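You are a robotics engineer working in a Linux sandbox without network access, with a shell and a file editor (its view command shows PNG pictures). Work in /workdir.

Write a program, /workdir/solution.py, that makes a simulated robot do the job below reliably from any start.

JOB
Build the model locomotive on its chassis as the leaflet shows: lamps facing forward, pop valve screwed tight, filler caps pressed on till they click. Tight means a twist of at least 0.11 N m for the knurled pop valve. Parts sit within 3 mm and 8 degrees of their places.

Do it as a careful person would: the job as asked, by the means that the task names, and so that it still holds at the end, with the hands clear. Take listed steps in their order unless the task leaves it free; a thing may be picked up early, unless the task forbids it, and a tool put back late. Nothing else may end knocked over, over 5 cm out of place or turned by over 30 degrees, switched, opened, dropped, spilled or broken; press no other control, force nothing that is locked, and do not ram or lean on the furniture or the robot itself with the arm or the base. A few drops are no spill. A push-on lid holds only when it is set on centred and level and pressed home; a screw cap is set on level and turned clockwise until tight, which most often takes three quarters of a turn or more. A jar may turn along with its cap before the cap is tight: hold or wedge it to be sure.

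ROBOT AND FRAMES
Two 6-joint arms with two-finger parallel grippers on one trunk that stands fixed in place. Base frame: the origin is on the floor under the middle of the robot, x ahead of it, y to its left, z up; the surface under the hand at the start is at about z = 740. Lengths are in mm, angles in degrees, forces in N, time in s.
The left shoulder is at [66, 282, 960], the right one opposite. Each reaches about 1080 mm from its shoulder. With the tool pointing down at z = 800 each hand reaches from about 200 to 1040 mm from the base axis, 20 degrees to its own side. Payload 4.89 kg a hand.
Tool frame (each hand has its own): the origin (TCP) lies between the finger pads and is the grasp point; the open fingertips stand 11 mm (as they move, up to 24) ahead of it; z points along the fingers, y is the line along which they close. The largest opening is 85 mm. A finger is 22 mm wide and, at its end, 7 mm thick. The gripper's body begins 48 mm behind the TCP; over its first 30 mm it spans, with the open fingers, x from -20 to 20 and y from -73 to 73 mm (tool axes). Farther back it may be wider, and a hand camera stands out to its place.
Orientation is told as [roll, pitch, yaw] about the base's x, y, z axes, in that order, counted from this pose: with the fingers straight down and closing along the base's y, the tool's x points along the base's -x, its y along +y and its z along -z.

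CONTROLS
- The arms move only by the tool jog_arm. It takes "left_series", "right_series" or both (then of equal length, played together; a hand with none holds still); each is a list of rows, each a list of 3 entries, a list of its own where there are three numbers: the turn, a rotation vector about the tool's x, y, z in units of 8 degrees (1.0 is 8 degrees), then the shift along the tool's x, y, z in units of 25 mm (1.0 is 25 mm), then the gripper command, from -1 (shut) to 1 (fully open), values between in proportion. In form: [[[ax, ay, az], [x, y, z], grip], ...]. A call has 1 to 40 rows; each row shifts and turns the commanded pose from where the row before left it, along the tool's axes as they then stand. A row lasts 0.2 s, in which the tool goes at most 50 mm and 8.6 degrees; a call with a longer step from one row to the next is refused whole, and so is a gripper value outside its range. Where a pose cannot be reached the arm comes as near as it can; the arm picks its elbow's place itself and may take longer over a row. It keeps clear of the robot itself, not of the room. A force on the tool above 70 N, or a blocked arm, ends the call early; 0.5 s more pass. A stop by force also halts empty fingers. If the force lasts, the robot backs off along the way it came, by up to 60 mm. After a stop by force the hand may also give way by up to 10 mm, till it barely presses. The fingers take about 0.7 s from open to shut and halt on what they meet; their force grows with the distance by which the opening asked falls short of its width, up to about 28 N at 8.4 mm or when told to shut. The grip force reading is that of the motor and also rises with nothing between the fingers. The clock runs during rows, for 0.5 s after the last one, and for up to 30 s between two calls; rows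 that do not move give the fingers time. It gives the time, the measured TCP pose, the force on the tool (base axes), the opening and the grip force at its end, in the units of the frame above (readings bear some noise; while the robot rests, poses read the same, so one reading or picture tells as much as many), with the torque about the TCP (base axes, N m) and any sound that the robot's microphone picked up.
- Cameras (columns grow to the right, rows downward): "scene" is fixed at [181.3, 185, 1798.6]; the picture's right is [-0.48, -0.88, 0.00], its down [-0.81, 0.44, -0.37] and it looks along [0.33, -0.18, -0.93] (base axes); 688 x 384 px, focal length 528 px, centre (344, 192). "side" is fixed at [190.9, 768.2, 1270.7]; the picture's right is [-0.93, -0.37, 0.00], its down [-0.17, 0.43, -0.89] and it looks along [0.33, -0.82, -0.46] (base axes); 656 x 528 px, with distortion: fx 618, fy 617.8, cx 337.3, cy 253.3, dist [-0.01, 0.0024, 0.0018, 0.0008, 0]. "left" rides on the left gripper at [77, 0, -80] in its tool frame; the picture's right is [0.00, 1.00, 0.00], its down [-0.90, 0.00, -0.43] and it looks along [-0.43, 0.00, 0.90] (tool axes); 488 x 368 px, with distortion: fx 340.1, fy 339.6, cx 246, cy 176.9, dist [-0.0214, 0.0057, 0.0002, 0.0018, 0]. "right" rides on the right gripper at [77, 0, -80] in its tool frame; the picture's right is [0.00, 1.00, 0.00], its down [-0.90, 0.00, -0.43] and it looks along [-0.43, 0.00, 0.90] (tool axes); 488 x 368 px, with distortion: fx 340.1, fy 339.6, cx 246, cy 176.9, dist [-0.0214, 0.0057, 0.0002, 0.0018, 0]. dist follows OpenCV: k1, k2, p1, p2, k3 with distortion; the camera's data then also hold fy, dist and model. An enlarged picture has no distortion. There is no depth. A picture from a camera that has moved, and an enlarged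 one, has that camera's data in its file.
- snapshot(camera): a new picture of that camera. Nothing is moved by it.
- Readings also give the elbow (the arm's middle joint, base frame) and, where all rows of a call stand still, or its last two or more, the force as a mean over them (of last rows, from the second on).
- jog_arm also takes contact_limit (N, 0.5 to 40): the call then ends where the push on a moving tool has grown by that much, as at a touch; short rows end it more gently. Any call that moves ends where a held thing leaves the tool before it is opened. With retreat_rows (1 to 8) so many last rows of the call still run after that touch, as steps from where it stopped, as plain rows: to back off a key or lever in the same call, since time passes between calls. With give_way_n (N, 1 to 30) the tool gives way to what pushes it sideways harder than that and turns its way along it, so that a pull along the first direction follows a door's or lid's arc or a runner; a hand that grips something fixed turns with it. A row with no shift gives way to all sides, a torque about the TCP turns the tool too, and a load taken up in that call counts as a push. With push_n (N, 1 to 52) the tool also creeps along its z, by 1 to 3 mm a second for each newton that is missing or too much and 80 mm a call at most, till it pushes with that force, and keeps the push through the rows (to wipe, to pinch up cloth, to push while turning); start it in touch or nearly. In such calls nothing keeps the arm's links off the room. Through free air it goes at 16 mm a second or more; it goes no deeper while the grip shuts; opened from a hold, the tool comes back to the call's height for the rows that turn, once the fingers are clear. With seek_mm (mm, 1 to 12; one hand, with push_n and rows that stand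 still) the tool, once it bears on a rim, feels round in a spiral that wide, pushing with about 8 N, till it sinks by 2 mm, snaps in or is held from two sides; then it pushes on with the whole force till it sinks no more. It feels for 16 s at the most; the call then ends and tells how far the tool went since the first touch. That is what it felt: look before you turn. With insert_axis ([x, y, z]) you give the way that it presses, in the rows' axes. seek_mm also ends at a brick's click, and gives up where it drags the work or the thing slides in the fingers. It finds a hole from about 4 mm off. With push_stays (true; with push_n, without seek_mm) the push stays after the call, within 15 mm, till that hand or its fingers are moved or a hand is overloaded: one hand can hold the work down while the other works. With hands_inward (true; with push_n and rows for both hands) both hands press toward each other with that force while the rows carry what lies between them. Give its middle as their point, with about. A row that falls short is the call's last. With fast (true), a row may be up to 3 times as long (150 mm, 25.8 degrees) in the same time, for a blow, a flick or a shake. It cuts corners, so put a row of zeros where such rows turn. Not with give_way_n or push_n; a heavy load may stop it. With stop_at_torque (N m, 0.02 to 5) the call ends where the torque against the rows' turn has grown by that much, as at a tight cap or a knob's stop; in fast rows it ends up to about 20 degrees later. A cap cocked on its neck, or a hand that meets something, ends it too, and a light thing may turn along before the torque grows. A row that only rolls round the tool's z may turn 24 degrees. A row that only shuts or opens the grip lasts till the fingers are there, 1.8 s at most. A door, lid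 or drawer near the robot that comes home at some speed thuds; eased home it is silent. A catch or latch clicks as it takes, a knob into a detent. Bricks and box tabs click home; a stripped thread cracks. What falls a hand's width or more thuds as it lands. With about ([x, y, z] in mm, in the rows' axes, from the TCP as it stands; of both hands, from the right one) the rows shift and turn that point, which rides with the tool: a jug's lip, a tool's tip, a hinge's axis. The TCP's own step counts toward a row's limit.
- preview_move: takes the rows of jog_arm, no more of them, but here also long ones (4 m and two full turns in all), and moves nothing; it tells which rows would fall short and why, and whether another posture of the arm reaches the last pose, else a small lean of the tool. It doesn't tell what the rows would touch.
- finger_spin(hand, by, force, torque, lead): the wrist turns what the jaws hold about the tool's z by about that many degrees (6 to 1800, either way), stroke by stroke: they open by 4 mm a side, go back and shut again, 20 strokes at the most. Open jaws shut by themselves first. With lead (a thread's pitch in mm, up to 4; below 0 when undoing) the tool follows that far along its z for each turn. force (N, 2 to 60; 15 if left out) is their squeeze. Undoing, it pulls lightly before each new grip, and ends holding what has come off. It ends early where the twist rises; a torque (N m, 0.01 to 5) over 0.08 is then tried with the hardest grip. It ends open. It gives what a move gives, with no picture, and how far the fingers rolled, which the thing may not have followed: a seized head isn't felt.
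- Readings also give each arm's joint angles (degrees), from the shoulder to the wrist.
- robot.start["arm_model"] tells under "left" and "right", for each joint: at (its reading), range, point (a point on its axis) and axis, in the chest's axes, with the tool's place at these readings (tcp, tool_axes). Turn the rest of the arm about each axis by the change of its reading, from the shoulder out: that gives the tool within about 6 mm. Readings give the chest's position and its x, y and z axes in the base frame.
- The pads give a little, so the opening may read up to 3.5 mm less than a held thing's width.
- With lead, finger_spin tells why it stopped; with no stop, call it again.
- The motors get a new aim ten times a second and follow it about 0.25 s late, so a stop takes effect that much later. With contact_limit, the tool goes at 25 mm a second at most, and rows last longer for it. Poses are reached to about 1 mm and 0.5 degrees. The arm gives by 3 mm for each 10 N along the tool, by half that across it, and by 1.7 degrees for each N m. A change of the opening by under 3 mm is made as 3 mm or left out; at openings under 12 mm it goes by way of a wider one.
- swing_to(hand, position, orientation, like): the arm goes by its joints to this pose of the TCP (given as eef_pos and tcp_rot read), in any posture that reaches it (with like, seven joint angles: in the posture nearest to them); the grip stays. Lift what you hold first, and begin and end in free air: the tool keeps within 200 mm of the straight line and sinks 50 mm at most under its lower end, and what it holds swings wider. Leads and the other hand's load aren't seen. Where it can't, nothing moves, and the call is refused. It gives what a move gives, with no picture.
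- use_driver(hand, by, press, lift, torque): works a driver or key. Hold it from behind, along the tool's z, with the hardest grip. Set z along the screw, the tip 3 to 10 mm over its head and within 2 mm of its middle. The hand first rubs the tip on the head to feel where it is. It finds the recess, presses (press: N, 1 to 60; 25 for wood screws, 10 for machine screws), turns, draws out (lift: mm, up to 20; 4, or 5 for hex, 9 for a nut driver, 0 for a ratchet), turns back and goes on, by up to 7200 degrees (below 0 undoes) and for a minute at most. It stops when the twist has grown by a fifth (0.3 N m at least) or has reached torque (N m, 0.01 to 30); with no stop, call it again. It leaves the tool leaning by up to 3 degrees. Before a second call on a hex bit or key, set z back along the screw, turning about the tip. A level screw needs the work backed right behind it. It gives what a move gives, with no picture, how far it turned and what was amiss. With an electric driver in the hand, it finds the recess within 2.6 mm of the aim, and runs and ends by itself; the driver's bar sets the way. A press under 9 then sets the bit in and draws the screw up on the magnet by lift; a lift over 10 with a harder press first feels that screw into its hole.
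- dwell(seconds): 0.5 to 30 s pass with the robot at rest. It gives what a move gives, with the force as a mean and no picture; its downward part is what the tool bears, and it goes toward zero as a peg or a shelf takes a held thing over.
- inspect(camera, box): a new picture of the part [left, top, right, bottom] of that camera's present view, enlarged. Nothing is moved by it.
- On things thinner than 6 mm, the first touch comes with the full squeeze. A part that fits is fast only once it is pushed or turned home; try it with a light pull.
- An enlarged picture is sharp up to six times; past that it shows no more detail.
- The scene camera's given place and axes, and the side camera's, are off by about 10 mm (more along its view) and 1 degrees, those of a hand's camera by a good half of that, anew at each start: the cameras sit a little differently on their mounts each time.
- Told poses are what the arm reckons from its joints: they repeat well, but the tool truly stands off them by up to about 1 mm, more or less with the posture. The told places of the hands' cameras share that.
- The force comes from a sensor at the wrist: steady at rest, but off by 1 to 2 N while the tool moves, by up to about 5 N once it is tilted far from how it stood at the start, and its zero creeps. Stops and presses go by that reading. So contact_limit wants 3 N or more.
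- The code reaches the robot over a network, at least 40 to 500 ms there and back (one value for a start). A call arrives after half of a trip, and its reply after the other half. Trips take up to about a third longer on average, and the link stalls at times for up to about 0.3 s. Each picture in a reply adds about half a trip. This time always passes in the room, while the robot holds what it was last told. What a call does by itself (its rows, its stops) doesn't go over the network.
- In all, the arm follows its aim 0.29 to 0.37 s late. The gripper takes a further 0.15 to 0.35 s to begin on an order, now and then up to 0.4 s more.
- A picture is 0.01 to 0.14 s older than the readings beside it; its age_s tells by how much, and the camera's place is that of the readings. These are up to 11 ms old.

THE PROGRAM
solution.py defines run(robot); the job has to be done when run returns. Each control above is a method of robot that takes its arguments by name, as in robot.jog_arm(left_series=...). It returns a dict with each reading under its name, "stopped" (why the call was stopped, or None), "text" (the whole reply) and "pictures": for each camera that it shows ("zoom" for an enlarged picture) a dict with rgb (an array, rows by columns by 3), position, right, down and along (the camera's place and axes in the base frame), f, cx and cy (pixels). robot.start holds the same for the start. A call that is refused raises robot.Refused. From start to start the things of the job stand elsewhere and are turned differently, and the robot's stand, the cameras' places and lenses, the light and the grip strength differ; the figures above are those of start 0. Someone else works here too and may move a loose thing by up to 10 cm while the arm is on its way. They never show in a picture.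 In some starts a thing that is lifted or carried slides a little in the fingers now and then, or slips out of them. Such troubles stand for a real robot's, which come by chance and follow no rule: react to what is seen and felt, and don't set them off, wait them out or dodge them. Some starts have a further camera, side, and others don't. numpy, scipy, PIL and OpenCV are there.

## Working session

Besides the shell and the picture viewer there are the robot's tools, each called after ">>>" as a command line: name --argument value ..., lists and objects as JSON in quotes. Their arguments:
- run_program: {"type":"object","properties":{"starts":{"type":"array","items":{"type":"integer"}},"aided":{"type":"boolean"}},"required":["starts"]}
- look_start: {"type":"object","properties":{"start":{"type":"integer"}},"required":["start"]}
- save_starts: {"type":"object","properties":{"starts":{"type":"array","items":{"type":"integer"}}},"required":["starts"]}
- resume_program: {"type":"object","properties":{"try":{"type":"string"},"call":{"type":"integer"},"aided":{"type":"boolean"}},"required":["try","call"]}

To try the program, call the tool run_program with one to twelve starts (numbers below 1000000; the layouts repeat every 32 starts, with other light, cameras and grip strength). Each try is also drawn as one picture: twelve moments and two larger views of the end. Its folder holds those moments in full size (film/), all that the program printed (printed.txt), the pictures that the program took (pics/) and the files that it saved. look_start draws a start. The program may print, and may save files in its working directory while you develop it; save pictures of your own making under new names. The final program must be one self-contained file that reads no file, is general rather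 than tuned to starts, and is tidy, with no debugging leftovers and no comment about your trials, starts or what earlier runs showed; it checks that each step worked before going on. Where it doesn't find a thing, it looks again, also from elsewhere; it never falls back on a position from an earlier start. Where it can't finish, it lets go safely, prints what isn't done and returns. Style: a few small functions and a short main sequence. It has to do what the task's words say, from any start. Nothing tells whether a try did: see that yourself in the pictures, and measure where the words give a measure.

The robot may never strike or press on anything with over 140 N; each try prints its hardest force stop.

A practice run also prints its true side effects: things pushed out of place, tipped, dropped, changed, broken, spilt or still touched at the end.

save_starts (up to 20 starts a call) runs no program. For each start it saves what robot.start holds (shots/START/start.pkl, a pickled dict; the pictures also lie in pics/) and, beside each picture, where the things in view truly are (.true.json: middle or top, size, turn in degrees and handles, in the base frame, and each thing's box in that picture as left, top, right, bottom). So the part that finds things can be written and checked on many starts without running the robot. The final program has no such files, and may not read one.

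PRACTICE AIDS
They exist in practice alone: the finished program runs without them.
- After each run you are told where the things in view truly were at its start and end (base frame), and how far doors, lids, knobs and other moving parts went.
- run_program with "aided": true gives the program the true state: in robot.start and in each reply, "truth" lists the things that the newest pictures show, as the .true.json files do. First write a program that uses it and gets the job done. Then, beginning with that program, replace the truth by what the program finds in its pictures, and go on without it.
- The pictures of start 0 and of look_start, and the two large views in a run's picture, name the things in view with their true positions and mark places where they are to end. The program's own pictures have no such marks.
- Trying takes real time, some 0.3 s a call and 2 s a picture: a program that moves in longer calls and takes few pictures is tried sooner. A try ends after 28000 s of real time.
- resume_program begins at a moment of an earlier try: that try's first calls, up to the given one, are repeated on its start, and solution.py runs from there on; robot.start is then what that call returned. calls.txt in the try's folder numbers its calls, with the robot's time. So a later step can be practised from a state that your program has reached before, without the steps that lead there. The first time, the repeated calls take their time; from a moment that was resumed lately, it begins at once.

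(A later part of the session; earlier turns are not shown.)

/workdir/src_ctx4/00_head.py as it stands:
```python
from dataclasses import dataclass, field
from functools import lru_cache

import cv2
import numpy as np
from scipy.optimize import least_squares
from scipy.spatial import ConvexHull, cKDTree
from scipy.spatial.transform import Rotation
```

```bash
cd /workdir && wc -l src/*.py && grep -n "will_be_shut_in" -A32 src/80_gripping.py | head -80
```

```text
     9 src/00_head.py
   219 src/10_geometry.py
   113 src/20_things.py
    93 src/25_kit.py
   115 src/30_vision.py
   202 src/35_colours.py
    89 src/40_kinematics.py
   111 src/50_hand.py
   195 src/60_moving.py
   126 src/70_looking.py
   164 src/72_finding.py
   258 src/80_gripping.py
   158 src/85_handling.py
   224 src/90_building.py
  2076 total
173:def will_be_shut_in(bench, part):
174-    """Whether the model will be in the way of taking the part when its turn comes."""
175-    last = max(k for k, step in enumerate(bench.steps) if step.kind is part.shape)
176-    model = [Thing(step.kind, bench.seat(step)) for step in bench.steps[:last]]
177-    now, later = (best_plan(bench, part, grips_for(part.shape), [level(part)], Z, foreseen) for foreseen in ([], model))
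178-    LOG(*["  shut in?", part.shape.name, now and now.cost, later and later.cost] * (not later or not now or later.cost > now.cost + 0.3))
179-    return now and (not later or later.cost > now.cost + 1.2)
180-
181-
182-# ---------------------------------------------------------------- turning parts over
183-
184-def grounded(kind, T):
185-    return shifted(T, -apply(T, kind.hull)[:, 2].min() * Z)
186-
187-
188-def ground_costs(kind, T):
189-    """For each grip, the cost of holding the part at this pose over bare level ground."""
190-    grips, places = grips_for(kind), T @ kind.twins
191-    costs = grips.strains(places)
192-    for width in np.unique(grips.widths):
193-        spans, these = np.array(hand_boxes(width) + hand_boxes(opened(width))), grips.widths == width
194-        ups = np.einsum("ni,gij->gnj", places[:, 2], grips.tools[these])
195-        lows = ups[..., :3] @ spans.mean(2).T - np.abs(ups[..., :3]) @ np.ptp(spans, axis=2).T / 2
196-        costs[these] += tightness(ups[..., 3] + (lows - np.tile(EXTRA_ROOM, 2)).min(2) - 0.2)
197-    return costs.min(1)
198-
199-
200-def releases(kind, rest):
201-    """Poses, a little raised or tilted at most, from which a part drops into this rest, each with a cost for the drop."""
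202-    found = [(shifted(rest, drop * Z), drop / 5) for drop in (0, 3, 6)]
203-    for axis in (Y, -Y) if len(kind.twins) == ROUND else (Y, -Y, X, -X):
204-        tilted = [grounded(kind, pose(O, turn(axis, angle)) @ rest) for angle in range(0, 90, 10)]
205-        heights = np.array([apply(T, kind.balance)[2] for T in tilted])
```

```bash
cd /workdir && sed -i 's/\* (not later or not now or later.cost > now.cost + 0.3))/* int(not later or not now or later.cost > now.cost + 0.3))/' src/80_gripping.py && cat src/00_head.py src/10_geometry.py src/20_things.py src/25_kit.py
```

```text
from dataclasses import dataclass, replace
from functools import lru_cache
from itertools import islice

import cv2
import numpy as np
from scipy.optimize import least_squares
from scipy.spatial import ConvexHull, cKDTree
from scipy.spatial.transform import Rotation
# ---------------------------------------------------------------- poses

X, Y, Z = np.eye(3)
DOWN = np.diag([-1.0, 1.0, -1.0])       # tool axes with the fingers straight down


def unit(v):
    v = np.asarray(v, float)
    return v / np.maximum(np.linalg.norm(v, axis=-1, keepdims=True), 1e-12)


def turn(axis, degrees):
    return cv2.Rodrigues(unit(axis) * np.radians(degrees))[0]


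def turn_vector(rotation):
    """Rotation vector in degrees."""
    return Rotation.from_matrix(rotation[:3, :3]).as_rotvec(degrees=True)


def pose(position=(0, 0, 0), rotation=np.eye(3)):
    T = np.eye(4)
    T[:3, :3], T[:3, 3] = rotation, position
    return T


def poses(positions, rotations):
    T = np.tile(np.eye(4), (len(rotations), 1, 1))
    T[:, :3, :3], T[:, :3, 3] = rotations, positions
    return T


def inverse(T):
    return pose(-T[:3, :3].T @ T[:3, 3], T[:3, :3].T)


def apply(T, points):
    return np.asarray(points, float) @ T[:3, :3].T + T[:3, 3]


def shifted(T, offset):
    return pose(T[:3, 3] + offset, T[:3, :3])


def advanced(T, way):
    """T moved along its own z."""
    return shifted(T, way * T[:3, 2])


def nudged(T, step, pivot):
    """T shifted by step[:3] (mm) and turned by step[3:] (degrees) about a point."""
    R = cv2.Rodrigues(np.radians(step[3:6]))[0]
    return pose(pivot + step[:3] - R @ pivot, R) @ T


def angle_between(a, b):
    return np.degrees(np.arccos(np.clip(np.sum(unit(a) * unit(b), -1), -1, 1)))


def aligning(a, b):
    """The least rotation that takes direction a to direction b."""
    axis = np.cross(a, b)
    if np.linalg.norm(axis) < 1e-9:
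        axis = np.cross(a, X if abs(unit(a)[0]) < 0.9 else Y)
    return turn(axis, angle_between(a, b))


def spaced(low, high, step, least=1):
    """Middles of equal intervals of about the given length."""
    count = max(least, int(abs(high - low) / step + 0.37))
    return low + (np.arange(count) + 0.5) * (high - low) / count


def grid(*values):
    return np.stack(np.meshgrid(*values, indexing="ij"), -1).reshape(-1, len(values))


# ---------------------------------------------------------------- shapes

@dataclass
class Piece:
    """A convex solid, or a mere marking if it has no planes."""
    edges: np.ndarray                   # point, tangent
    planes: np.ndarray = None           # normal, offset
    skin: np.ndarray = None             # point, normal
    colour: int = 0
    cone: np.ndarray = None             # both ends of the axis, both radii


def line(a, b, step=2.0):
    a, b = np.array(a, float), np.array(b, float)
    points = a + np.outer(spaced(0, 1, step / np.linalg.norm(b - a), 2), b - a)
    return np.hstack([points, np.tile(unit(b - a), (len(points), 1))])


def spokes(axis, count):
    angles = (np.arange(count) + 0.5) * 2 * np.pi / count
    u = np.roll(axis, 1)
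    return np.outer(np.cos(angles), u) + np.outer(np.sin(angles), np.cross(axis, u))


def ring(centre, axis, radius):
    out = spokes(axis, max(10, int(radius * 3.1)))
    return [Piece(np.hstack([centre + radius * out, np.cross(axis, out)]))]


def box(colour, *spans):
    low, high = np.array(spans, float).T
    edges, skin = [], [np.c_[grid(*spans), unit(grid(*[(-1, 1)] * 3))]]
    step = max(2.5, (high - low).max() / 60)
    for k in range(3):
        for a in grid(*[spans[i] if i != k else [low[k]] for i in range(3)]):
            edges.append(line(a, a + (high - low) * np.eye(3)[k]))
        for side, sign in ((low, -1), (high, 1)):
            face = grid(*[spaced(*spans[i], step) if i != k else [side[k]] for i in range(3)])
            skin.append(np.hstack([face, np.tile(sign * np.eye(3)[k], (len(face), 1))]))
    planes = np.vstack([np.c_[np.eye(3), high], np.c_[-np.eye(3), -low]])
    return [Piece(np.vstack(edges), planes, np.vstack(skin), colour)]


def turned(colour, origin, axis, *profile, smooth=False):
    """A solid of revolution; the profile lists (way along the axis, radius)."""
    pieces = []
    for (s0, r0), (s1, r1) in zip(profile, profile[1:]):
        if s0 == s1:
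            continue
        a, b = origin + s0 * axis, origin + s1 * axis
        slope = (r0 - r1) / (s1 - s0)
        out = spokes(axis, 16)
        normals = unit(out + slope * axis)
        planes = np.vstack([np.c_[normals, np.sum(normals * (a + 0.98 * r0 * out), 1)],
                            np.r_[axis, axis @ b], np.r_[-axis, -axis @ a]])
        skin = []
        for t in spaced(0, 1, 2.5 / np.hypot(s1 - s0, r1 - r0)):
            r = r0 + t * (r1 - r0)
            out = spokes(axis, max(6, int(r * 2.51)))
            skin.append(np.c_[a + t * (b - a) + r * out, unit(out + slope * axis)])
        for end, radius, sign in ((a, r0, -1), (b, r1, 1)):
            for r in spaced(0, radius, 2.5):
                out = spokes(axis, max(3, int(r * 2.51)))
                skin.append(np.c_[end + r * out, np.tile(sign * axis, (len(out), 1))])
        rims = [ring(a, axis, r0)[0].edges, ring(b, axis, r1)[0].edges]
        edges = np.zeros((0, 6)) if smooth else np.vstack(rims)
        pieces.append(Piece(edges, planes, np.vstack(skin), colour, np.r_[a, b, r0, r1]))
    return pieces


class Shape:
    """A rigid thing put together from pieces, in its own frame."""

    def __init__(self, pieces):
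        solids = [p for p in pieces if p.planes is not None]
        self.planes = np.vstack([p.planes for p in solids])
        self.first_plane = np.cumsum([0] + [len(p.planes) for p in solids])[:-1]
        self.colours = np.array([p.colour for p in solids])
        self.cones = [p.cone for p in solids if p.cone is not None]
        edges = np.vstack([p.edges for p in pieces])
        edges = edges[np.sort(np.unique(edges.round(5), axis=0, return_index=True)[1])]
        self.edges = edges[self.distance(edges[:, :3]) > -0.1]
        skin = np.vstack([np.c_[p.skin, np.full(len(p.skin), p.colour)] for p in solids])
        self.skin = skin[self.distance(skin[:, :3] + 0.3 * skin[:, 3:6]) > 0]
        self.cloud = np.vstack([self.skin[:, :3], self.edges[:, :3]])
        self.centre, self.half = (self.cloud.min(0) + self.cloud.max(0)) / 2, np.ptp(self.cloud, axis=0) / 2
        self.radius = np.linalg.norm(self.cloud - self.centre, axis=1).max()
        self.hull = self.cloud[ConvexHull(self.cloud).vertices]

    def distance(self, points):
        """Distance from the surface, never too large; negative inside."""
        return np.min([(planes[:, :3] @ points.T - planes[:, 3:]).max(0)
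                       for planes in np.split(self.planes, self.first_plane[1:])], axis=0)

    def depths(self, eye, rays):
        """How far each ray runs from the eye before it enters each of the solids."""
        rate = rays @ self.planes[:, :3].T
        rate[np.abs(rate) < 1e-9] = 1e-9
        reach = (self.planes[:, 3] - 0.03 - self.planes[:, :3] @ eye) / rate
        enter = np.maximum.reduceat(np.where(rate < 0, reach, 0), self.first_plane, axis=1)
        leave = np.minimum.reduceat(np.where(rate > 0, reach, 1e9), self.first_plane, axis=1)
        return np.where(enter < leave, enter, np.inf)

    def outline(self, eye):
        """Points and tangents of all edges, the rounded contours among them, as seen from the eye."""
        found = [self.edges]
        for cone in self.cones:
            a, b, (r0, r1) = cone[:3], cone[3:6], cone[6:]
            length = np.linalg.norm(b - a)
            axis = (b - a) / length
            along = (eye - a) @ axis
            across = eye - a - along * axis
            cos = (r0 + (r1 - r0) * along / length) / max(np.linalg.norm(across), 1e-6)
            if abs(cos) < 1:
                u = unit(across)
                for sign in (-1, 1):
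                    out = cos * u + sign * np.sqrt(1 - cos ** 2) * np.cross(axis, u)
                    found.append(line(a + r0 * out, b + r1 * out, 1.5))
        return np.vstack(found)


@dataclass(eq=False)
class Thing:
    shape: Shape
    pose: np.ndarray

    @property
    def centre(self):
        return apply(self.pose, self.shape.centre)

    def distance(self, points):
        return self.shape.distance(apply(inverse(self.pose), points))

    def hits(self, eye, rays):
        """The depth at which each ray meets the thing, and the colour there."""
        depths, colours = np.full(len(rays), np.inf), np.zeros(len(rays), int)
        offset = self.centre - eye
        near = offset @ offset - np.maximum(rays @ offset, 0) ** 2 < self.shape.radius ** 2
        if near.any():
            each = self.shape.depths(apply(inverse(self.pose), eye), rays[near] @ self.pose[:3, :3])
            depths[near], colours[near] = each.min(1), self.shape.colours[each.argmin(1)]
        return depths, colours
# ---------------------------------------------------------------- the kit
# The locomotive's frame: origin on the deck between the side tanks, x forward, z up.

GREEN, RED, BRASS, COPPER, WHITE, BLACK, SLATE, STEEL, WOOD, MAT, MOTLEY = range(11)
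O = np.zeros(3)
MAT_TOP, TABLE_TOP = -72.0, -81.0
MAT_SPANS = (-358, 358), (-191, 98)
TABLE_SPANS = (-548, 548), (-229, 314)


def at(x=0.0, y=0.0, z=0.0):
    return np.array([x, y, z], float)


def stub(colour, origin, foot, top, radius):
    return turned(colour, origin, Z, (foot, radius), (top - 1, radius), (top, radius - 1))


def chassis_pieces():
    pegs = [(91, 0), (71, 0), (42, 0), (-32, 0), (-83, 0)]
    pegs += [(x, side * y) for side in (-1, 1) for x, y in ((32, 39), (-32, 39), (-60, 36), (-111, 26))]
    pieces = box(BLACK, (-123.9, 102.1), (-52.9, 52.9), (-3.5, 0)) + box(RED, (102.1, 121.9), (-52.9, 52.9), (-25.7, 0))
    for x, y in pegs:
        pieces += turned(STEEL, at(x, y), Z, (0, 2.4), (7, 2.4), (8, 1.9), smooth=True) + ring(at(x, y, 8), Z, 1.9)
    for side in (-1, 1):
        pieces += box(STEEL, (108.3, 113.7), (side * 41 - 2.7, side * 41 + 2.7), (0, 8.8))
        pieces += ring(at(122, side * 32, -13.6), X, 4.1)
    return pieces


def tank_pieces():
    return box(GREEN, (-47.8, 47.8), (-11.8, 11.8), (0, 29.8)) + stub(BRASS, O, 29.8, 36, 4.5)


def boiler_pieces():
    ends = [-54.8, -51.5, -48.5, -6.5, -3.5, 48.5, 51.5, 54.8]
    pieces = box(BLACK, (-47.8, 47.8), (-12.4, 12.4), (0, 11.5))
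    for k, (a, b) in enumerate(zip(ends, ends[1:])):
        pieces += turned(BRASS if k % 2 else GREEN, at(z=34), X, (a, 23.9), (b, 23.9))
    return (pieces + turned(GREEN, at(22), Z, (50, 13.8), (58.8, 13.8)) + stub(COPPER, at(22), 58.8, 72, 6.9)
            + turned(BRASS, at(-27), Z, (52, 8.8), (58.9, 8.8)) + stub(BRASS, at(-27), 58.9, 68, 4))


def smokebox_pieces():
    return (turned(BLACK, at(z=34), X, (-19.8, 27), (-2, 27), (19.8, 27)) + ring(at(20, 0, 34), X, 10)
            + box(BLACK, (-17.9, 17.9), (-14.8, 14.8), (0, 8.8))
            + turned(BLACK, O, Z, (54, 11.7), (61.7, 11.7)) + stub(COPPER, O, 61.7, 74, 5.4))


def chimney_pieces():
    return (turned(BLACK, O, Z, (0, 12), (4.5, 9.1), (36, 8.5)) + turned(BLACK, O, Z, (45, 5.9), (46.1, 5.9))
            + turned(COPPER, O, Z, (36, 8.5), (41, 11.5), (46, 9.5)))


def dome_pieces():
    crown = [(17 + 14 * np.sin(a), 14 * np.cos(a)) for a in np.radians([0, 15, 30, 45, 60, 75, 88])]
    return turned(BRASS, O, Z, (0, 14), (14, 14)) + turned(BRASS, O, Z, (14, 14), *crown, smooth=True)


def valve_pieces():
    return (turned(BRASS, O, Z, (0, 9.9), (10.7, 9.9)) + ring(O, Z, 4.2) + ring(at(z=27.8), Z, 7.1)
            + turned(BRASS, O, Z, (10.7, 6.1), (14.6, 4.3), (22.2, 4.5), (27.8, 7.1), smooth=True))


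def door_pieces():
    return (turned(BRASS, O, Z, (-20, 8.5), (-19, 9.5), (0, 9.5)) + turned(SLATE, O, Z, (0, 23.9), (4.1, 23.9))
            + turned(SLATE, O, Z, (4.1, 23.9), (7.2, 15), (8.6, 6.5), smooth=True)
            + turned(STEEL, O, Z, (8.6, 6.5), (18.7, 6.5)))


def gas_pieces():
    return turned(RED, O, Z, (0, 11), (9, 11), (36, 11), (39, 9)) + turned(BRASS, O, Z, (39, 3.5), (45, 3.5))


def cab_pieces(depth, height, middle):
    pieces = (box(GREEN, (-depth, depth), (-48.9, 48.9), (0, height))
              + box(GREEN, (middle - 1.4, middle + 1.4), (-48.9, 48.9), (height, 84))
              + box(GREEN, (middle - 3.8, middle + 3.8), (-48.9, 48.9), (84, 89.8)) + stub(STEEL, at(middle), 89.8, 97, 2.5))
    for face, y, radius in grid([-1.5, 1.5], [-30.3, 30.3], [9.2, 11.1]):
        pieces += ring(at(middle + face, y, 66), X, radius)
    return pieces


def roof_pieces():
    pieces = box(SLATE, (-33.8, 33.8), (-52.2, 52.2), (0, 3.6)) + box(SLATE, (-10.8, 10.8), (-14.8, 14.8), (3.6, 15.9))
    for side in (-1, 1):
        pieces += ring(at(22 * side, 0, 3.7), Z, 3.7)
    return pieces


def buffer_pieces():
    return (turned(STEEL, O, Z, (-17.1, 3), (-16.1, 3.9), (0, 3.9)) + turned(RED, O, Z, (0, 6.9), (14, 6.9))
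            + turned(STEEL, O, Z, (14, 10.9), (16.6, 10.9)))


def lamp_pieces():
    return (box(WHITE, (-7.9, 7.9), (-7.9, 7.9), (0, 19.9)) + turned(WHITE, O, Z, (19.9, 3.8), (24, 3.8))
            + turned(BRASS, at(z=11), X, (7.9, 5.9), (9.4, 5.9), (10.1, 5.1)))


def cap_pieces():
    return turned(BRASS, O, Z, (0, 8), (6, 8), (10.5, 8), (13, 5.1)) + ring(O, Z, 4.8)


def surroundings():
    """What stands fixed round the chassis, in the locomotive's frame."""
    blocks = [(WOOD, (205.5, 227.5), (-66.5, -34.5), (MAT_TOP, -28)), (WOOD, (173, 193), (-177.5, -97.5), (MAT_TOP, -40)),
              (WOOD, (281.5, 333.5), (-141, -134), (MAT_TOP, -64)), (WOOD, (281.5, 333.5), (-87, -80), (MAT_TOP, -64)),
              (MOTLEY, (-141, 141), (-57, 57), (MAT_TOP, -58)), (MOTLEY, (-124, 102), (-52, 52), (-58, -3.5)),
              (MOTLEY, (-141, -124), (-53, 53), (-25, -0.5)), (MAT, *MAT_SPANS, (TABLE_TOP, MAT_TOP)),
              (WOOD, *TABLE_SPANS, (-120, TABLE_TOP)), (MOTLEY, (-1200, 1200), (316, 400), (-120, 900))]
    leaflet = Thing(Shape(box(MOTLEY, (-214, 214), (-1, 180), (0, 319))), pose(at(0, 121, TABLE_TOP + 2), turn(X, -32.6)))
    return [Thing(Shape(box(*block)), pose()) for block in blocks] + [leaflet]
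class Kind(Shape):
    """A kind of part. It goes on along its own -z by `depth`, and looks the same `turns` times round that axis.

    The last `proud` millimetres take pressing or screwing. A badge is the round mark that tells the part's front:
    points within it, points beside it, and weights that bring the difference of their tones to about 1."""

    def __init__(self, name, pieces, turns, depth, pinches, proud=0.0, badge=None):
        super().__init__(pieces)
        self.name, self.depth, self.pinches, self.proud, self.badge = name, depth, pinches, proud, badge
        self.twins = np.array([pose(O, turn(Z, 360 * k / turns)) for k in range(turns)])
        points = grid(*[spaced(middle - half, middle + half, half / 14) for middle, half in zip(self.centre, self.half)])
        inside = self.distance(points) < 0
        self.balance, self.weight = points[inside].mean(0), inside.mean() * np.prod(2 * self.half) * 2.5e-5
        self.rests = self.resting_poses()

    def resting_poses(self):
        """The ways that the part can lie on level ground, with its centre over the origin."""
        def heights(ups):
            return ((self.balance - self.hull) @ ups.T).max(0)

        ups, found = -ConvexHull(self.hull).equations[:, :3], []
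        if len(self.twins) == ROUND:
            ups = np.c_[np.hypot(ups[:, 0], ups[:, 1]), 0 * ups[:, 1], ups[:, 2]]
        for up in ups[np.argsort(heights(ups))]:
            if all(angle_between(self.twins[:, :3, :3] @ up, rest[2, :3]).min() > 25 for rest in found):
                R = aligning(up, Z)
                if heights(unit(Z + 0.2 * spokes(Z, 12)) @ R).min() > heights(up) - 0.06:
                    found.append(pose(-(R @ self.centre) * [1, 1, 0] - (self.hull @ up).min() * Z, R))
        return np.array(found)


def pinch(axis, *spans, frame=pose()):
    """A way to grip: the axis that the fingers close along and the spans of the faces that they meet, in some frame."""
    return axis, spans, frame


def across(radius, low, high):
    return pinch(Y, (0, 0), (-radius, radius), (low, high))


def endwise(radius, low, high):
    return pinch(Z, (-radius, radius), (-radius, radius), (low, high))


ROUND = 24
CHASSIS = Shape(chassis_pieces())
TANK = Kind("side tank", tank_pieces(), 2, 8,
            [pinch(Y, (-36, 36), (-11.8, 11.8), (0, 29.8)), pinch(Z, (8, 47), (-11.8, 11.8), (0, 29.8)),
             pinch(X, (-4.5, 4.5), (0, 0), (30, 35))])
CAP = Kind("filler cap", cap_pieces(), ROUND, 6, [across(8, 0, 10.5), endwise(4, 0, 13)], proud=2.0)
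BOILER = Kind("boiler", boiler_pieces(), 1, 8,
              [pinch(X, (-31, 28.9), (0, 0), (59, 67)), pinch(Z, (-16, 6), (0, 0), (0, 57.9)),
               *[pinch(Y, (-50, 50), (-23.9, 23.9), (0, 0), frame=pose(34 * Z, turn(X, roll)))
                 for roll in range(-60, 61, 20)]])
SMOKEBOX = Kind("smokebox", smokebox_pieces(), 1, 8,
                [pinch(Y, (-19.8, 19.8), (-27, 27), (34, 34)), pinch(X, (-19.8, 19.8), (-18, 18), (16, 54))],
                badge=(at(19.8, 0, 34) + 6 * spokes(X, 12), at(19.8, 0, 34) + 15 * spokes(X, 12), at(-1, -1, -1)))
CHIMNEY = Kind("chimney", chimney_pieces(), ROUND, 12, [across(8.8, 5, 36), across(11.5, 40, 42), endwise(7, 0, 46)])
DOME = Kind("dome", dome_pieces(), ROUND, 13, [across(14, 0, 17), endwise(2, 0, 31)])
VALVE = Kind("pop valve", valve_pieces(), ROUND, 9, [across(9.9, 0, 10.7), across(7.1, 26.3, 27.8), endwise(5, 0, 27.8)],
             proud=4.5)
DOOR = Kind("smokebox door", door_pieces(), ROUND, 20,
            [across(6.5, 8.6, 18.7), across(23.9, 0, 4.1), across(9.5, -19, 0), endwise(4.5, -20, 18.7)])
GAS = Kind("gas tank", gas_pieces(), ROUND, 8, [across(11, 0, 36), endwise(2.5, 0, 45)])
BUNKER = Kind("coal bunker", cab_pieces(10.7, 35, 7.2), 1, 8,
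              [pinch(X, (3.4, 11), (-45, 45), (84, 89.8)), pinch(X, (-10.7, 10.7), (-48, 48), (0, 35)),
               pinch(Z, (-10.7, 5.8), (-36, 36), (0, 35)), pinch(Y, (7.2, 7.2), (-2.5, 2.5), (90, 96))])
FRONT = Kind("cab front", cab_pieces(7.8, 9, 0), 2, 8,
             [pinch(X, (-3.8, 3.8), (-45, 45), (84, 89.8)), pinch(X, (-1.4, 1.4), (-48, 48), (12, 52)),
              pinch(Z, (1.4, 7.8), (-36, 36), (0, 9)), across(2.5, 90, 96)])
ROOF = Kind("cab roof", roof_pieces(), 2, 7,
            [pinch(X, (-10.8, 10.8), (-14.8, 14.8), (3.6, 16)), pinch(Y, (-10.8, 10.8), (-14.8, 14.8), (3.6, 16)),
             pinch(X, (-33.8, 33.8), (-50, 50), (0, 3.6))])
BUFFER = Kind("buffer", buffer_pieces(), ROUND, 17, [across(6.9, 0, 14), across(10.9, 14, 16.6), endwise(2, -17.1, 16.6)])
LAMP = Kind("lamp", lamp_pieces(), 1, 9,
            [pinch(Y, (-7.9, 7.9), (-7.9, 7.9), (0, 19.9)), pinch(X, (-7.9, 10), (-4.5, 4.5), (6, 16)), endwise(3, 0, 24),
             *[pinch(Y, (0, 0), (-3.8, 3.8), (19.9, 24), frame=pose(O, turn(Z, yaw))) for yaw in range(0, 180, 15)]],
            badge=(at(10.1, 0, 11) + 2.5 * spokes(X, 12), grid([7.9], (-6, 6), (2, 3, 4, 17, 18)), at(5, 0, -5)))


@dataclass(eq=False)
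class Step:
    """A part and its place in the locomotive's frame."""
    kind: Kind
    place: np.ndarray


def leaflet_steps():
    places = [(TANK, 0, 39, 0.6), (TANK, 0, -39, 0.6), (CAP, 0, 39, 30.6), (CAP, 0, -39, 30.6), (BOILER, 5, 0, 0.6),
              (SMOKEBOX, 81, 0, 0.6), (CHIMNEY, 81, 0, 62.4), (DOME, 27, 0, 59.7), (VALVE, -22, 0, 59.7),
              (DOOR, 101, 0, 34.3), (GAS, -83, 0, 0.6), (BUNKER, -111, 0, 0.6), (FRONT, -60, 0, 0.6), (ROOF, -82, 0, 90.6),
              (BUFFER, 122, 32, -13.8), (BUFFER, 122, -32, -13.8), (LAMP, 111, 41, 0.6), (LAMP, 111, -41, 0.6)]
    return [Step(kind, pose(position, turn(Y, 90 * (kind in (DOOR, BUFFER))))) for kind, *position in places]
```

```bash
cd /workdir && cat src/80_gripping.py src/85_handling.py
```

```text
# ---------------------------------------------------------------- choosing grips

USUAL_GAP, NARROW_GAP = 3.0, 1.4        # room at each side of a part between the opened fingers
LEAST_ROOM = 0.7
AWKWARD = 3.6                           # the cost from which a plan is worth some effort to avoid


@dataclass
class Grips:
    tools: np.ndarray       # poses in the part's frame
    widths: np.ndarray
    holds: np.ndarray       # costs for how badly each holds
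    levers: np.ndarray      # the part's weight twists it out of the fingers where this, taken level, reaches 1

    def __getitem__(self, picks):
        return Grips(*(column[picks] for column in vars(self).values()))

    def strains(self, places):
        """For each grip and each pose of the part, costs for the tool's lean and the twist in the fingers."""
        ups = np.einsum("ni,gij->gnj", places[:, 2, :3], self.tools[:, :3, :3])
        leans, twists = angle_between(ups, -Z), np.linalg.norm(np.cross(self.levers[:, None], ups), axis=2)
        return np.where((leans < 95) & (twists < 1), (leans / 55) ** 2 + 4 * twists ** 2, np.inf)


def pinch_grips(kind, axis, spans, frame, axes):
    """The columns of the grips for one pinch and one orientation of the tool."""
    low, high = np.array(spans, float).T
    width, middle = (high - low) @ axis, (high + low) / 2
    patch = grid(*[[middle[k]] if axis[k] else spaced(*spans[k], max(0.5, (high - low)[k] / 30)) for k in range(3)])
    x, _, z = ((patch - middle) @ axes).T
    aside, tip = grid((x.max() + 7) * np.linspace(-1, 1, 9),
                      z.min() + np.array([2.5, 4, 5.5, 7, 9, 11, 13.5, 16, 19, 23, 28, 34])).T
    bites = np.minimum(10.5 - np.abs(x - aside[:, None]), tip[:, None] - z) * (tip[:, None] - z < 37)
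    shares = (bites > 0.3) / np.maximum((bites > 0.3).sum(1, keepdims=True), 1)
    means = shares @ patch
    spreads = np.sqrt(np.maximum(shares @ np.sum(patch ** 2, 1) - np.sum(means ** 2, 1), 0))
    levers = apply(inverse(frame), kind.balance) - means
    costs = (3 / (spreads + 1) + (4 + kind.weight) / (np.maximum(bites.max(1), 0) + 0.5) + np.abs(shares @ x - aside) / 20
             + np.linalg.norm(levers[:, :2], axis=1) / 50)
    wide = (apply(inverse(frame), kind.cloud) - middle) @ axes
    wide = wide[np.abs(np.abs(wide[:, 1]) - width / 2 - 9.5) < 9]
    blocked = ((np.abs(wide[:, 0] - aside[:, None]) < 11) & (wide[:, 2] < tip[:, None])).any(1)
    good = (costs < 3.2) & ~blocked
    tools = frame @ poses(middle + np.c_[aside, 0 * tip, tip - tip_reach(width)] @ axes.T, [axes] * len(tip))
    levers = levers @ axes * (kind.weight / 30 / (spreads + 1))[:, None]
    return tools[good], np.full(good.sum(), width), costs[good], levers[good]


def grips_from(kind, pinches):
    found = []
    for axis, spans, frame in pinches:
        angles = [0] if axis is Z and len(kind.twins) == ROUND else [*range(0, 360, 15), 170, 175, 185, 190]
        for angle, sign in grid(angles, (1, -1) if axis is Z or len(kind.twins) == 1 else (1,)):
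            z = turn(axis, angle) @ (X if axis is Z else Z)
            found.append(pinch_grips(kind, axis, spans, frame, np.c_[np.cross(sign * axis, z), sign * axis, z]))
    return Grips(*map(np.concatenate, zip(*found)))


@lru_cache(maxsize=None)
def grips_for(kind):
    return grips_from(kind, kind.pinches)


def rough_grips(part):
    """Grips across the part's whole outline as it lies; it may turn between the fingers as they close."""
    kind, pinches = part.shape, []
    for yaw in range(0, 180, 15):
        frame = pose(kind.balance, level(part)[:3, :3].T @ turn(Z, yaw))
        ways = apply(inverse(frame), kind.hull)[:, 1]
        if np.ptp(ways) < OPEN - 2 * USUAL_GAP:
            pinches.append(pinch(Y, (-4, 4), (ways.min(), ways.max()), (-3, 3), frame=frame))
    return grips_from(kind, pinches)


@dataclass
class Plan:
    hand: Hand
    grip: np.ndarray        # the tool in the part's frame
    width: float
    opening: float          # of the fingers on their way to the part
    start: np.ndarray       # the part where it is taken
    end: np.ndarray         # the part where it is let go
    way: np.ndarray         # the direction that it comes from to get there
    cost: float
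    slack: float = 4.0      # how much farther than planned the fingers may close


def opened(width, gap=USUAL_GAP):
    return min(width + 2 * gap, OPEN)


def tightness(gap):
    return np.where(gap > LEAST_ROOM, 1.6 / np.clip(gap, LEAST_ROOM, 4) - 0.4, np.inf)


def first_costs(hand, grips, places, gap, way, things):
    """For each grip and place: costs for the posture and for repeating a failure, and for crowded fingertips."""
    costs = grips.strains(places)
    tight, (g, n) = np.full(costs.shape, np.inf), np.nonzero(np.isfinite(costs))
    tools = places[n] @ grips.tools[g]
    margins = np.min([joints_for(hand.side, pose(offset) @ tools)[1] for offset in (O, 45 * way + 20 * Z)], axis=0)
    beyond = np.maximum(tools[:, 1, 3] * MIRROR[hand.side][1], 0)
    repeats = sum(np.exp(-np.sum(((tools - tried)[:, :3] / [0.6, 0.6, 0.6, 25]) ** 2, (1, 2))) for tried in hand.tried)
    costs[g, n] += 1.5 / np.maximum(margins, 1.5) + beyond / 300 + 0.7 * repeats
    g, n, tools, least = (column[margins > 1.5] for column in (g, n, tools, np.full(len(g), 4.0)))
    for x, sign, out in grid((-11, 11), (-1, 1), (0, gap + 7.5)) if len(g) else ():
        corners = np.c_[x + 0 * least, sign * (grips.widths[g] / 2 + out), tip_reach(grips.widths[g]), 1 + 0 * least]
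        least = np.minimum(least, gaps(pose(), np.einsum("nij,nj->ni", tools, corners) * [1, 1, 1, 0], things, 4.0))
    tight[g, n] = tightness(least)
    return costs, tight


def working_room(side, tool, width, gap, direction, things):
    """The least room that the hand has while its fingers work at this pose, and on its way there."""
    least, wide = 4.0, opened(width, gap)
    for way, opening in ((0, wide), (0, width), (10, wide), (25, wide), (50, wide)):
        if least > LEAST_ROOM:
            least = hand_room(side, shifted(tool, way * direction), opening, things, least)
    return least


def plan_grip(hand, part, grips, gap, ends, way, things):
    """The best of the grips that takes the part as it lies and lets it go at one of the end poses, or None.

    Costs start out as hopeful guesses, which are put right one by one for whichever grip is in the lead."""
    places, spaces, ways = [level(part) @ part.shape.twins, np.array(ends)], (gap, USUAL_GAP), (Z, way)
    grips = grips[np.isfinite(grips.strains(places[1])).any(1)]
    grips = grips[np.isfinite(sum(first_costs(hand, grips, places[0], gap, Z, things))).any(1)]
    costs, tight = zip(*[first_costs(hand, grips, places[k], spaces[k], ways[k], things) for k in (0, 1)])
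    checked, doubts = [np.zeros(cost.shape, bool) for cost in costs], [np.zeros(cost.shape) for cost in costs]
    best, holds = [(cost + more).min(1) for cost, more in zip(costs, tight)], grips.holds + (USUAL_GAP - gap) / 2
    for _ in range(1500):
        totals = holds + best[0] + best[1]
        if np.isinf(totals).all():
            break
        g = totals.argmin()
        grip, width = grips.tools[g], grips.widths[g]
        picks = [(costs[k][g] + tight[k][g] + doubts[k][g]).argmin() for k in (0, 1)]
        unchecked = [k for k in (0, 1) if not checked[k][g, picks[k]]]
        if unchecked:
            k = unchecked[0]
            pick, tool = picks[k], places[k][picks[k]] @ grip
            least = working_room(hand.side, tool, width, spaces[k], way if k else -tool[:3, 2], things)
            alike = (np.abs(grips.tools - grip)[:, :3, :3].max((1, 2)) < 1e-6) & (grips.widths == width)
            doubts[k][alike & ~checked[k][:, pick], pick] += 0.15 * min(tightness(least) - tight[k][g, pick], 2.0)
            tight[k][g, pick], doubts[k][g, pick], checked[k][g, pick] = tightness(least), 0, True
            tight[k][alike & (np.linalg.norm((grips.tools - grip)[:, :3, 3], axis=1) < -least), pick] = np.inf
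            best[k][alike] = (costs[k][alike] + tight[k][alike] + doubts[k][alike]).min(1)
        elif room(grip, hand_balls(round(width) + 2), [Thing(part.shape, pose())]) > 0.3:
            return Plan(hand, grip, width, opened(width, gap), places[0][picks[0]], places[1][picks[1]], way, totals[g])
        else:
            holds[g] = np.inf
    return None


def level(part):
    """The part's pose; a round part's is rolled about its axis until its y is level."""
    if len(part.shape.twins) < ROUND:
        return part.pose
    z = part.pose[:3, 2]
    y = unit(np.cross(Z, z) + 1e-6 * Y)
    return pose(part.pose[:3, 3], np.c_[np.cross(y, z), y, z])


def best_plan(bench, part, grips, ends, way=Z, foreseen=()):
    plans, things = [], [*bench.things(part), *foreseen]
    for gap in (USUAL_GAP, NARROW_GAP):
        if all(plan.cost > AWKWARD for plan in plans):
            plans += filter(None, [plan_grip(hand, part, grips, gap, ends, way, things) for hand in bench.hands])
    return min(plans, key=lambda plan: plan.cost + 0.3 * is_parked(plan.hand), default=None)


def will_be_shut_in(bench, part):
    """Whether the model will be in the way of taking the part when its turn comes."""
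    last = max(k for k, step in enumerate(bench.steps) if step.kind is part.shape)
    model = [Thing(step.kind, bench.seat(step)) for step in bench.steps[:last]]
    now, later = (best_plan(bench, part, grips_for(part.shape), [level(part)], Z, foreseen) for foreseen in ([], model))
    LOG(*["  shut in?", part.shape.name, now and now.cost, later and later.cost] * int(not later or not now or later.cost > now.cost + 0.3))
    return now and (not later or later.cost > now.cost + 1.2)


# ---------------------------------------------------------------- turning parts over

def grounded(kind, T):
    return shifted(T, -apply(T, kind.hull)[:, 2].min() * Z)


def ground_costs(kind, T):
    """For each grip, the cost of holding the part at this pose over bare level ground."""
    grips, places = grips_for(kind), T @ kind.twins
    costs = grips.strains(places)
    for width in np.unique(grips.widths):
        spans, these = np.array(hand_boxes(width) + hand_boxes(opened(width))), grips.widths == width
        ups = np.einsum("ni,gij->gnj", places[:, 2], grips.tools[these])
        lows = ups[..., :3] @ spans.mean(2).T - np.abs(ups[..., :3]) @ np.ptp(spans, axis=2).T / 2
        costs[these] += tightness(ups[..., 3] + (lows - np.tile(EXTRA_ROOM, 2)).min(2) - 0.2)
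    return costs.min(1)


def releases(kind, rest):
    """Poses, a little raised or tilted at most, from which a part drops into this rest, each with a cost for the drop."""
    found = [(shifted(rest, drop * Z), drop / 5) for drop in (0, 3, 6)]
    for axis in (Y, -Y) if len(kind.twins) == ROUND else (Y, -Y, X, -X):
        tilted = [grounded(kind, pose(O, turn(axis, angle)) @ rest) for angle in range(0, 90, 10)]
        heights = np.array([apply(T, kind.balance)[2] for T in tilted])
        if heights[2] < heights[0] - 1:
            return []                   # it would not stay standing
        found += [(tilted[k], 0.8 + (heights[k] - heights[0]) / 20) for k in (2, 4, 6) if all(np.diff(heights[:k + 3]) > 0)]
    return found


@lru_cache(maxsize=None)
def ways_to_set_down(kind):
    """For each rest: the cost of getting the part ready from there, and its releases with each grip's cost for them."""
    holds, up = grips_for(kind).holds, X if kind in (DOOR, BUFFER) else Z
    ways = [[(T, drop + ground_costs(kind, T)) for T, drop in releases(kind, rest)] for rest in kind.rests]
    takings = np.array([holds + ground_costs(kind, rest) for rest in kind.rests])
    left = np.where(kind.rests[:, 2, :3] @ up == np.max(kind.rests[:, 2, :3] @ up), 0, 30.0)
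    for _ in range(3):
        onward = np.min([costs + left[k] for k, each in enumerate(ways) for _, costs in each], axis=0)
        left = np.minimum(left, 1 + (takings + onward).min(1))
    return list(zip(left, ways))


def free_spot(bench, part):
    """A place on the mat with room all round, handy to the part and to the robot."""
    spots = apply(bench.frame, grid(range(-320, 321, 20), range(-150, 61, 15), [MAT_TOP]))
    standing = [thing for thing in bench.things(part) if apply(thing.pose, thing.shape.hull)[:, 2].max() > spots[0, 2] + 1]
    clear = np.min([gaps(pose(height * Z), np.c_[spots, np.zeros(len(spots))], standing, 200.0) for height in (5, 50)], 0)
    far = np.linalg.norm(spots - part.centre, axis=1) / 600 + ((np.linalg.norm(spots[:, :2], axis=1) - 540) / 280) ** 4
    crowded = 60 / np.clip(clear - part.shape.radius, 1, 90)
    return spots[np.argmin(far + crowded + bench.rng.random(len(far)) / 4)]


def plan_setting_down(bench, part):
    """A move to a free spot that turns the part readier to go on, or else leaves it lying as it does, or None."""
    kind, spot = part.shape, free_spot(bench, part)
    places = [pose(spot, turn(Z, yaw)) for yaw in bench.rng.permutation(18) * 20]
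    as_it_lies = grounded(kind, pose(O, level(part)[:3, :3]) @ pose(-kind.centre))
    grips, halves = grips_for(kind), kind.twins[::max(len(kind.twins) // 2, 1)]
    taking, options = grips.holds + ground_costs(kind, as_it_lies), []
    now = (kind.rests[:, None] @ kind.twins @ inverse(as_it_lies))[..., 2, 2].max(1).argmax()
    for left, ways in ways_to_set_down(kind):
        if left < ways_to_set_down(kind)[now][0] - 0.5:
            options += sorted([(left + np.min(taking + costs), T) for T, costs in ways], key=lambda option: option[0])[:4]
    for total, T in sorted(options, key=lambda option: option[0])[:8]:
        plan = total < np.inf and best_plan(bench, part, grips, [place @ T @ half for place in places for half in halves])
        LOG("  setting down", kind.name, total, T[2].round(2), plan and plan.cost)
        if plan and plan.cost < total + 2:
            return plan
    ends = [place @ as_it_lies @ half for place in places[:3] for half in halves]
    plan = best_plan(bench, part, grips, ends)
    LOG("  as it lies", plan and plan.cost)
    if not plan:
        plan = best_plan(bench, part, rough_grips(part), ends)
        LOG("  rough", plan and plan.cost)
        return plan and replace(plan, slack=plan.width - 4, cost=plan.cost + AWKWARD)
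    return plan
# ---------------------------------------------------------------- handling parts

def grasp(bench, plan, part):
    """Closes the fingers on the part; returns the pose at which they found it."""
    hand, kind = plan.hand, part.shape
    LOG("  plan", hand.side, "cost", plan.cost, "w", plan.width, "grip", plan.grip[:3, 3], "leans", [angle_between((T @ plan.grip)[:3, 2], -Z).round() for T in (plan.start, plan.end)])
    hand.tried.append(plan.start @ plan.grip)
    make_way_for(bench, hand)
    hand.set_fingers(plan.opening)
    tool = plan.start @ plan.grip
    above = way_out(bench, hand, tool, -tool[:3, 2], 30)
    travel(bench, hand, advanced(above, -8))
    hand.slide(above, 4.0)
    start = last_look(bench, hand, part) @ plan.start
    tool = start @ plan.grip
    hand.slide(advanced(tool, -20), 8.0)
    if not hand.slide(tool, 5.0, contact_limit=6):
        if np.linalg.norm((hand.pose - tool)[:3, 3]) > 2:
            raise Setback(f"the fingers met something on their way to the {kind.name}")
        hand.slide(advanced(hand.pose, -2))
    hand.set_fingers(0)
    LOG("  gripped", kind.name, "opening", hand.opening, "of", plan.width, "miss", P6(inverse(tool) @ hand.pose), "F", hand.force)
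    if not -plan.slack < hand.opening - plan.width < 2:
        raise Setback(f"the fingers did not close on the {kind.name}")
    return start


def take(bench, plan, part):
    """Grips the part and lifts it clear."""
    hand, kind, start = plan.hand, part.shape, grasp(bench, plan, part)
    hand.load, hand.width = (part, centred_between_fingers(inverse(hand.pose) @ start, plan.grip)), hand.opening
    if abs(start[2, 2]) < 0.15 and start[2, 3] > bench.floor(start[:3, 3]) + 25 and kind in (DOOR, BUFFER):
        hand.slide(shifted(hand.pose, (kind.depth + 4) * start[:3, 2]), 4.0)          # out of the hole that it sticks in
    hand.slide(way_out(bench, hand, hand.pose, Z, 12), 5.0)
    LOG("  weight", kind.name, kind.weight, hand.note(bench.robot.dwell(seconds=0.5))["text"][:0], hand.force)


def last_look(bench, hand, part):
    """Makes sure that the part still lies under the fingers; returns the small motion that corrects its pose."""
    view, others = hand.view(apply(part.pose, part.shape.hull)), bench.things(part)
    T = fit_edges(part.shape, part.pose, [view], others, prior=leeway([1.5, 1.5, 0.3], [0.5, 0.5, 1.5]))
    support, count = edge_support(part.shape, T, [view], others)
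    LOG("  last look", view.index, support, count, P6(T @ inverse(part.pose))[3:], apply(T, part.shape.centre) - part.centre)
    if count > 25 and support < 0.3:
        raise Setback(f"the {part.shape.name} is no longer where it was")
    motion, part.pose = T @ inverse(part.pose), T
    return motion


def centred_between_fingers(held, grip):
    """The fingers square a part to themselves as they close."""
    closing = held[:3, :3] @ grip[:3, 1]
    squared = pose(O, aligning(closing, Y)) @ held
    return shifted(squared, -apply(squared, grip[:3, 3])[1] * Y)


def check_grip(bench, hand):
    """Looks how the part sits in the fingers, for it may have slid."""
    part, axes = hand.load[0], hand.pose[:3, :3]
    view, others = hand.view(apply(part.pose, part.shape.hull)), bench.things(part)

    def fitted(T, prior):
        T = fit_edges(part.shape, T, [view], others, prior=prior)
        return T, edge_support(part.shape, T, [view], others)[0]

    T, support = fitted(part.pose, leeway([0.5, 0.15, 0.5], [0.7, 1.5, 0.7], axes))
    LOG("  in hand", view.index, support, (apply(T, part.shape.centre) - part.centre) @ axes, turn_vector(T @ inverse(part.pose)) @ axes)
    if support < 0.55 or np.linalg.norm(apply(T, part.shape.centre) - part.centre) > 1.5:
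        sinking, pads = unit(axes[2, 1] * axes[:, 1] - Z), apply(hand.pose, (tip_reach(hand.opening) - 6) * Z)
        prior = leeway([4, 0.15, 0.7], [0.7, 8, 0.7], np.c_[sinking, axes[:, 1], np.cross(sinking, axes[:, 1])])
        guesses = [nudged(part.pose, np.r_[way * sinking, angle * axes[:, 1]], pads)
                   for way, angle in grid((0, 3, 6, 10), (0, -8, 8, -18, 18))]
        slid, slid_support = max((fitted(guess, prior) for guess in guesses), key=lambda fit: fit[1])
        LOG("  slid?", slid_support, (apply(slid, part.shape.centre) - part.centre) @ axes, turn_vector(slid @ inverse(part.pose)) @ axes)
        if slid_support > support + 0.04:
            T, support = slid, slid_support
    if support > 0.35:
        hand.load, part.pose = (part, inverse(hand.pose) @ T), T


def carry_over(bench, hand, end, way, height):
    """Brings the held part to this height over its place."""
    above = way_out(bench, hand, hand.holding_at(end), way, height + 8)
    travel(bench, hand, shifted(above, 6 * way))
    hand.slide(above, 3.0)
    check_grip(bench, hand)


def let_go(bench, hand, way=Z):
    """Opens the fingers and backs the hand out into free air."""
    hand.load = None
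    hand.set_fingers(opened(hand.opening))
    back = -hand.pose[:3, 2]

    def roominess(direction):
        return sum(min(spare_room(bench, hand, shifted(hand.pose, far * direction)), 2.5) for far in (3, 7, 12, 18, 26, 40))

    direction = max((back, way, Z, unit(back + way), unit(back + Z)), key=roominess)
    hand.slide(way_out(bench, hand, hand.pose, direction, 30), 6.0)


def set_down(bench, hand, end):
    """Lowers the held part on to the mat and lets it go."""
    carry_over(bench, hand, end, Z, 4)
    hand.slide(hand.holding_at(shifted(end, 6 * Z)), 5.0, contact_limit=5)
    hand.slide(hand.holding_at(shifted(end, -6 * Z)), 2.0, contact_limit=3)
    let_go(bench, hand)


def put_aside(bench, hand):
    """Sets the held part down on a free spot, turned as near as can be to the way it is held."""
    part = hand.load[0]
    spot, things = free_spot(bench, part), bench.things(part)
    up = part.pose[2, :3]
    rest = min((rest @ twin for rest in part.shape.rests for twin in part.shape.twins), key=lambda T: -T[2, :3] @ up)
    hanging = pose(O, part.pose[:3, :3]) @ pose(-part.shape.centre)
    ends = [pose(spot + lift * Z, turn(Z, yaw)) @ T for lift in (0, 5, 10, 20) for yaw in range(0, 360, 30)
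            for T in (rest, shifted(hanging, -apply(hanging, part.shape.hull)[:, 2].min() * Z))]
    set_down(bench, hand, max(ends, key=lambda T: min(hand_room(hand.side, hand.holding_at(T), hand.opening + 6, things), 1)))


def rearrange(bench, part, most=np.inf):
    """Moves a part to where it lies handier, if that costs no more than so much; tells whether it did."""
    plan = plan_setting_down(bench, part)
    if not plan or plan.cost > most:
        return False
    take(bench, plan, part)
    set_down(bench, plan.hand, plan.end)
    bench.moves += 1
    return True


def clear_round(bench, part):
    """Moves away the nearest neighbour that hems the part in."""
    def gap(other):
        return room(part.pose, balls_of(part.shape), [other], 60.0)

    for other in sorted((other for other in bench.loose if other is not part and gap(other) < 60), key=gap):
        if not examine(bench, other):
            return bench.lose(other)
        if rearrange(bench, other):
            return None
    raise Setback(f"the {part.shape.name} cannot be gripped where it lies")


def recover(bench):
    """Leaves both hands empty and in free air."""
    for hand in bench.hands:
        if hand.holds:
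            try:
                hand.slide(way_out(bench, hand, hand.pose, Z, 0), 5.0, contact_limit=10)
                put_aside(bench, hand)
            except Setback as setback:
                print(f"Could not set the part down neatly: {setback}.")
        if hand.load:
            bench.lose(hand.load[0])
        if hand.load or spare_room(bench, hand, hand.pose) < 9:
            let_go(bench, hand)
```

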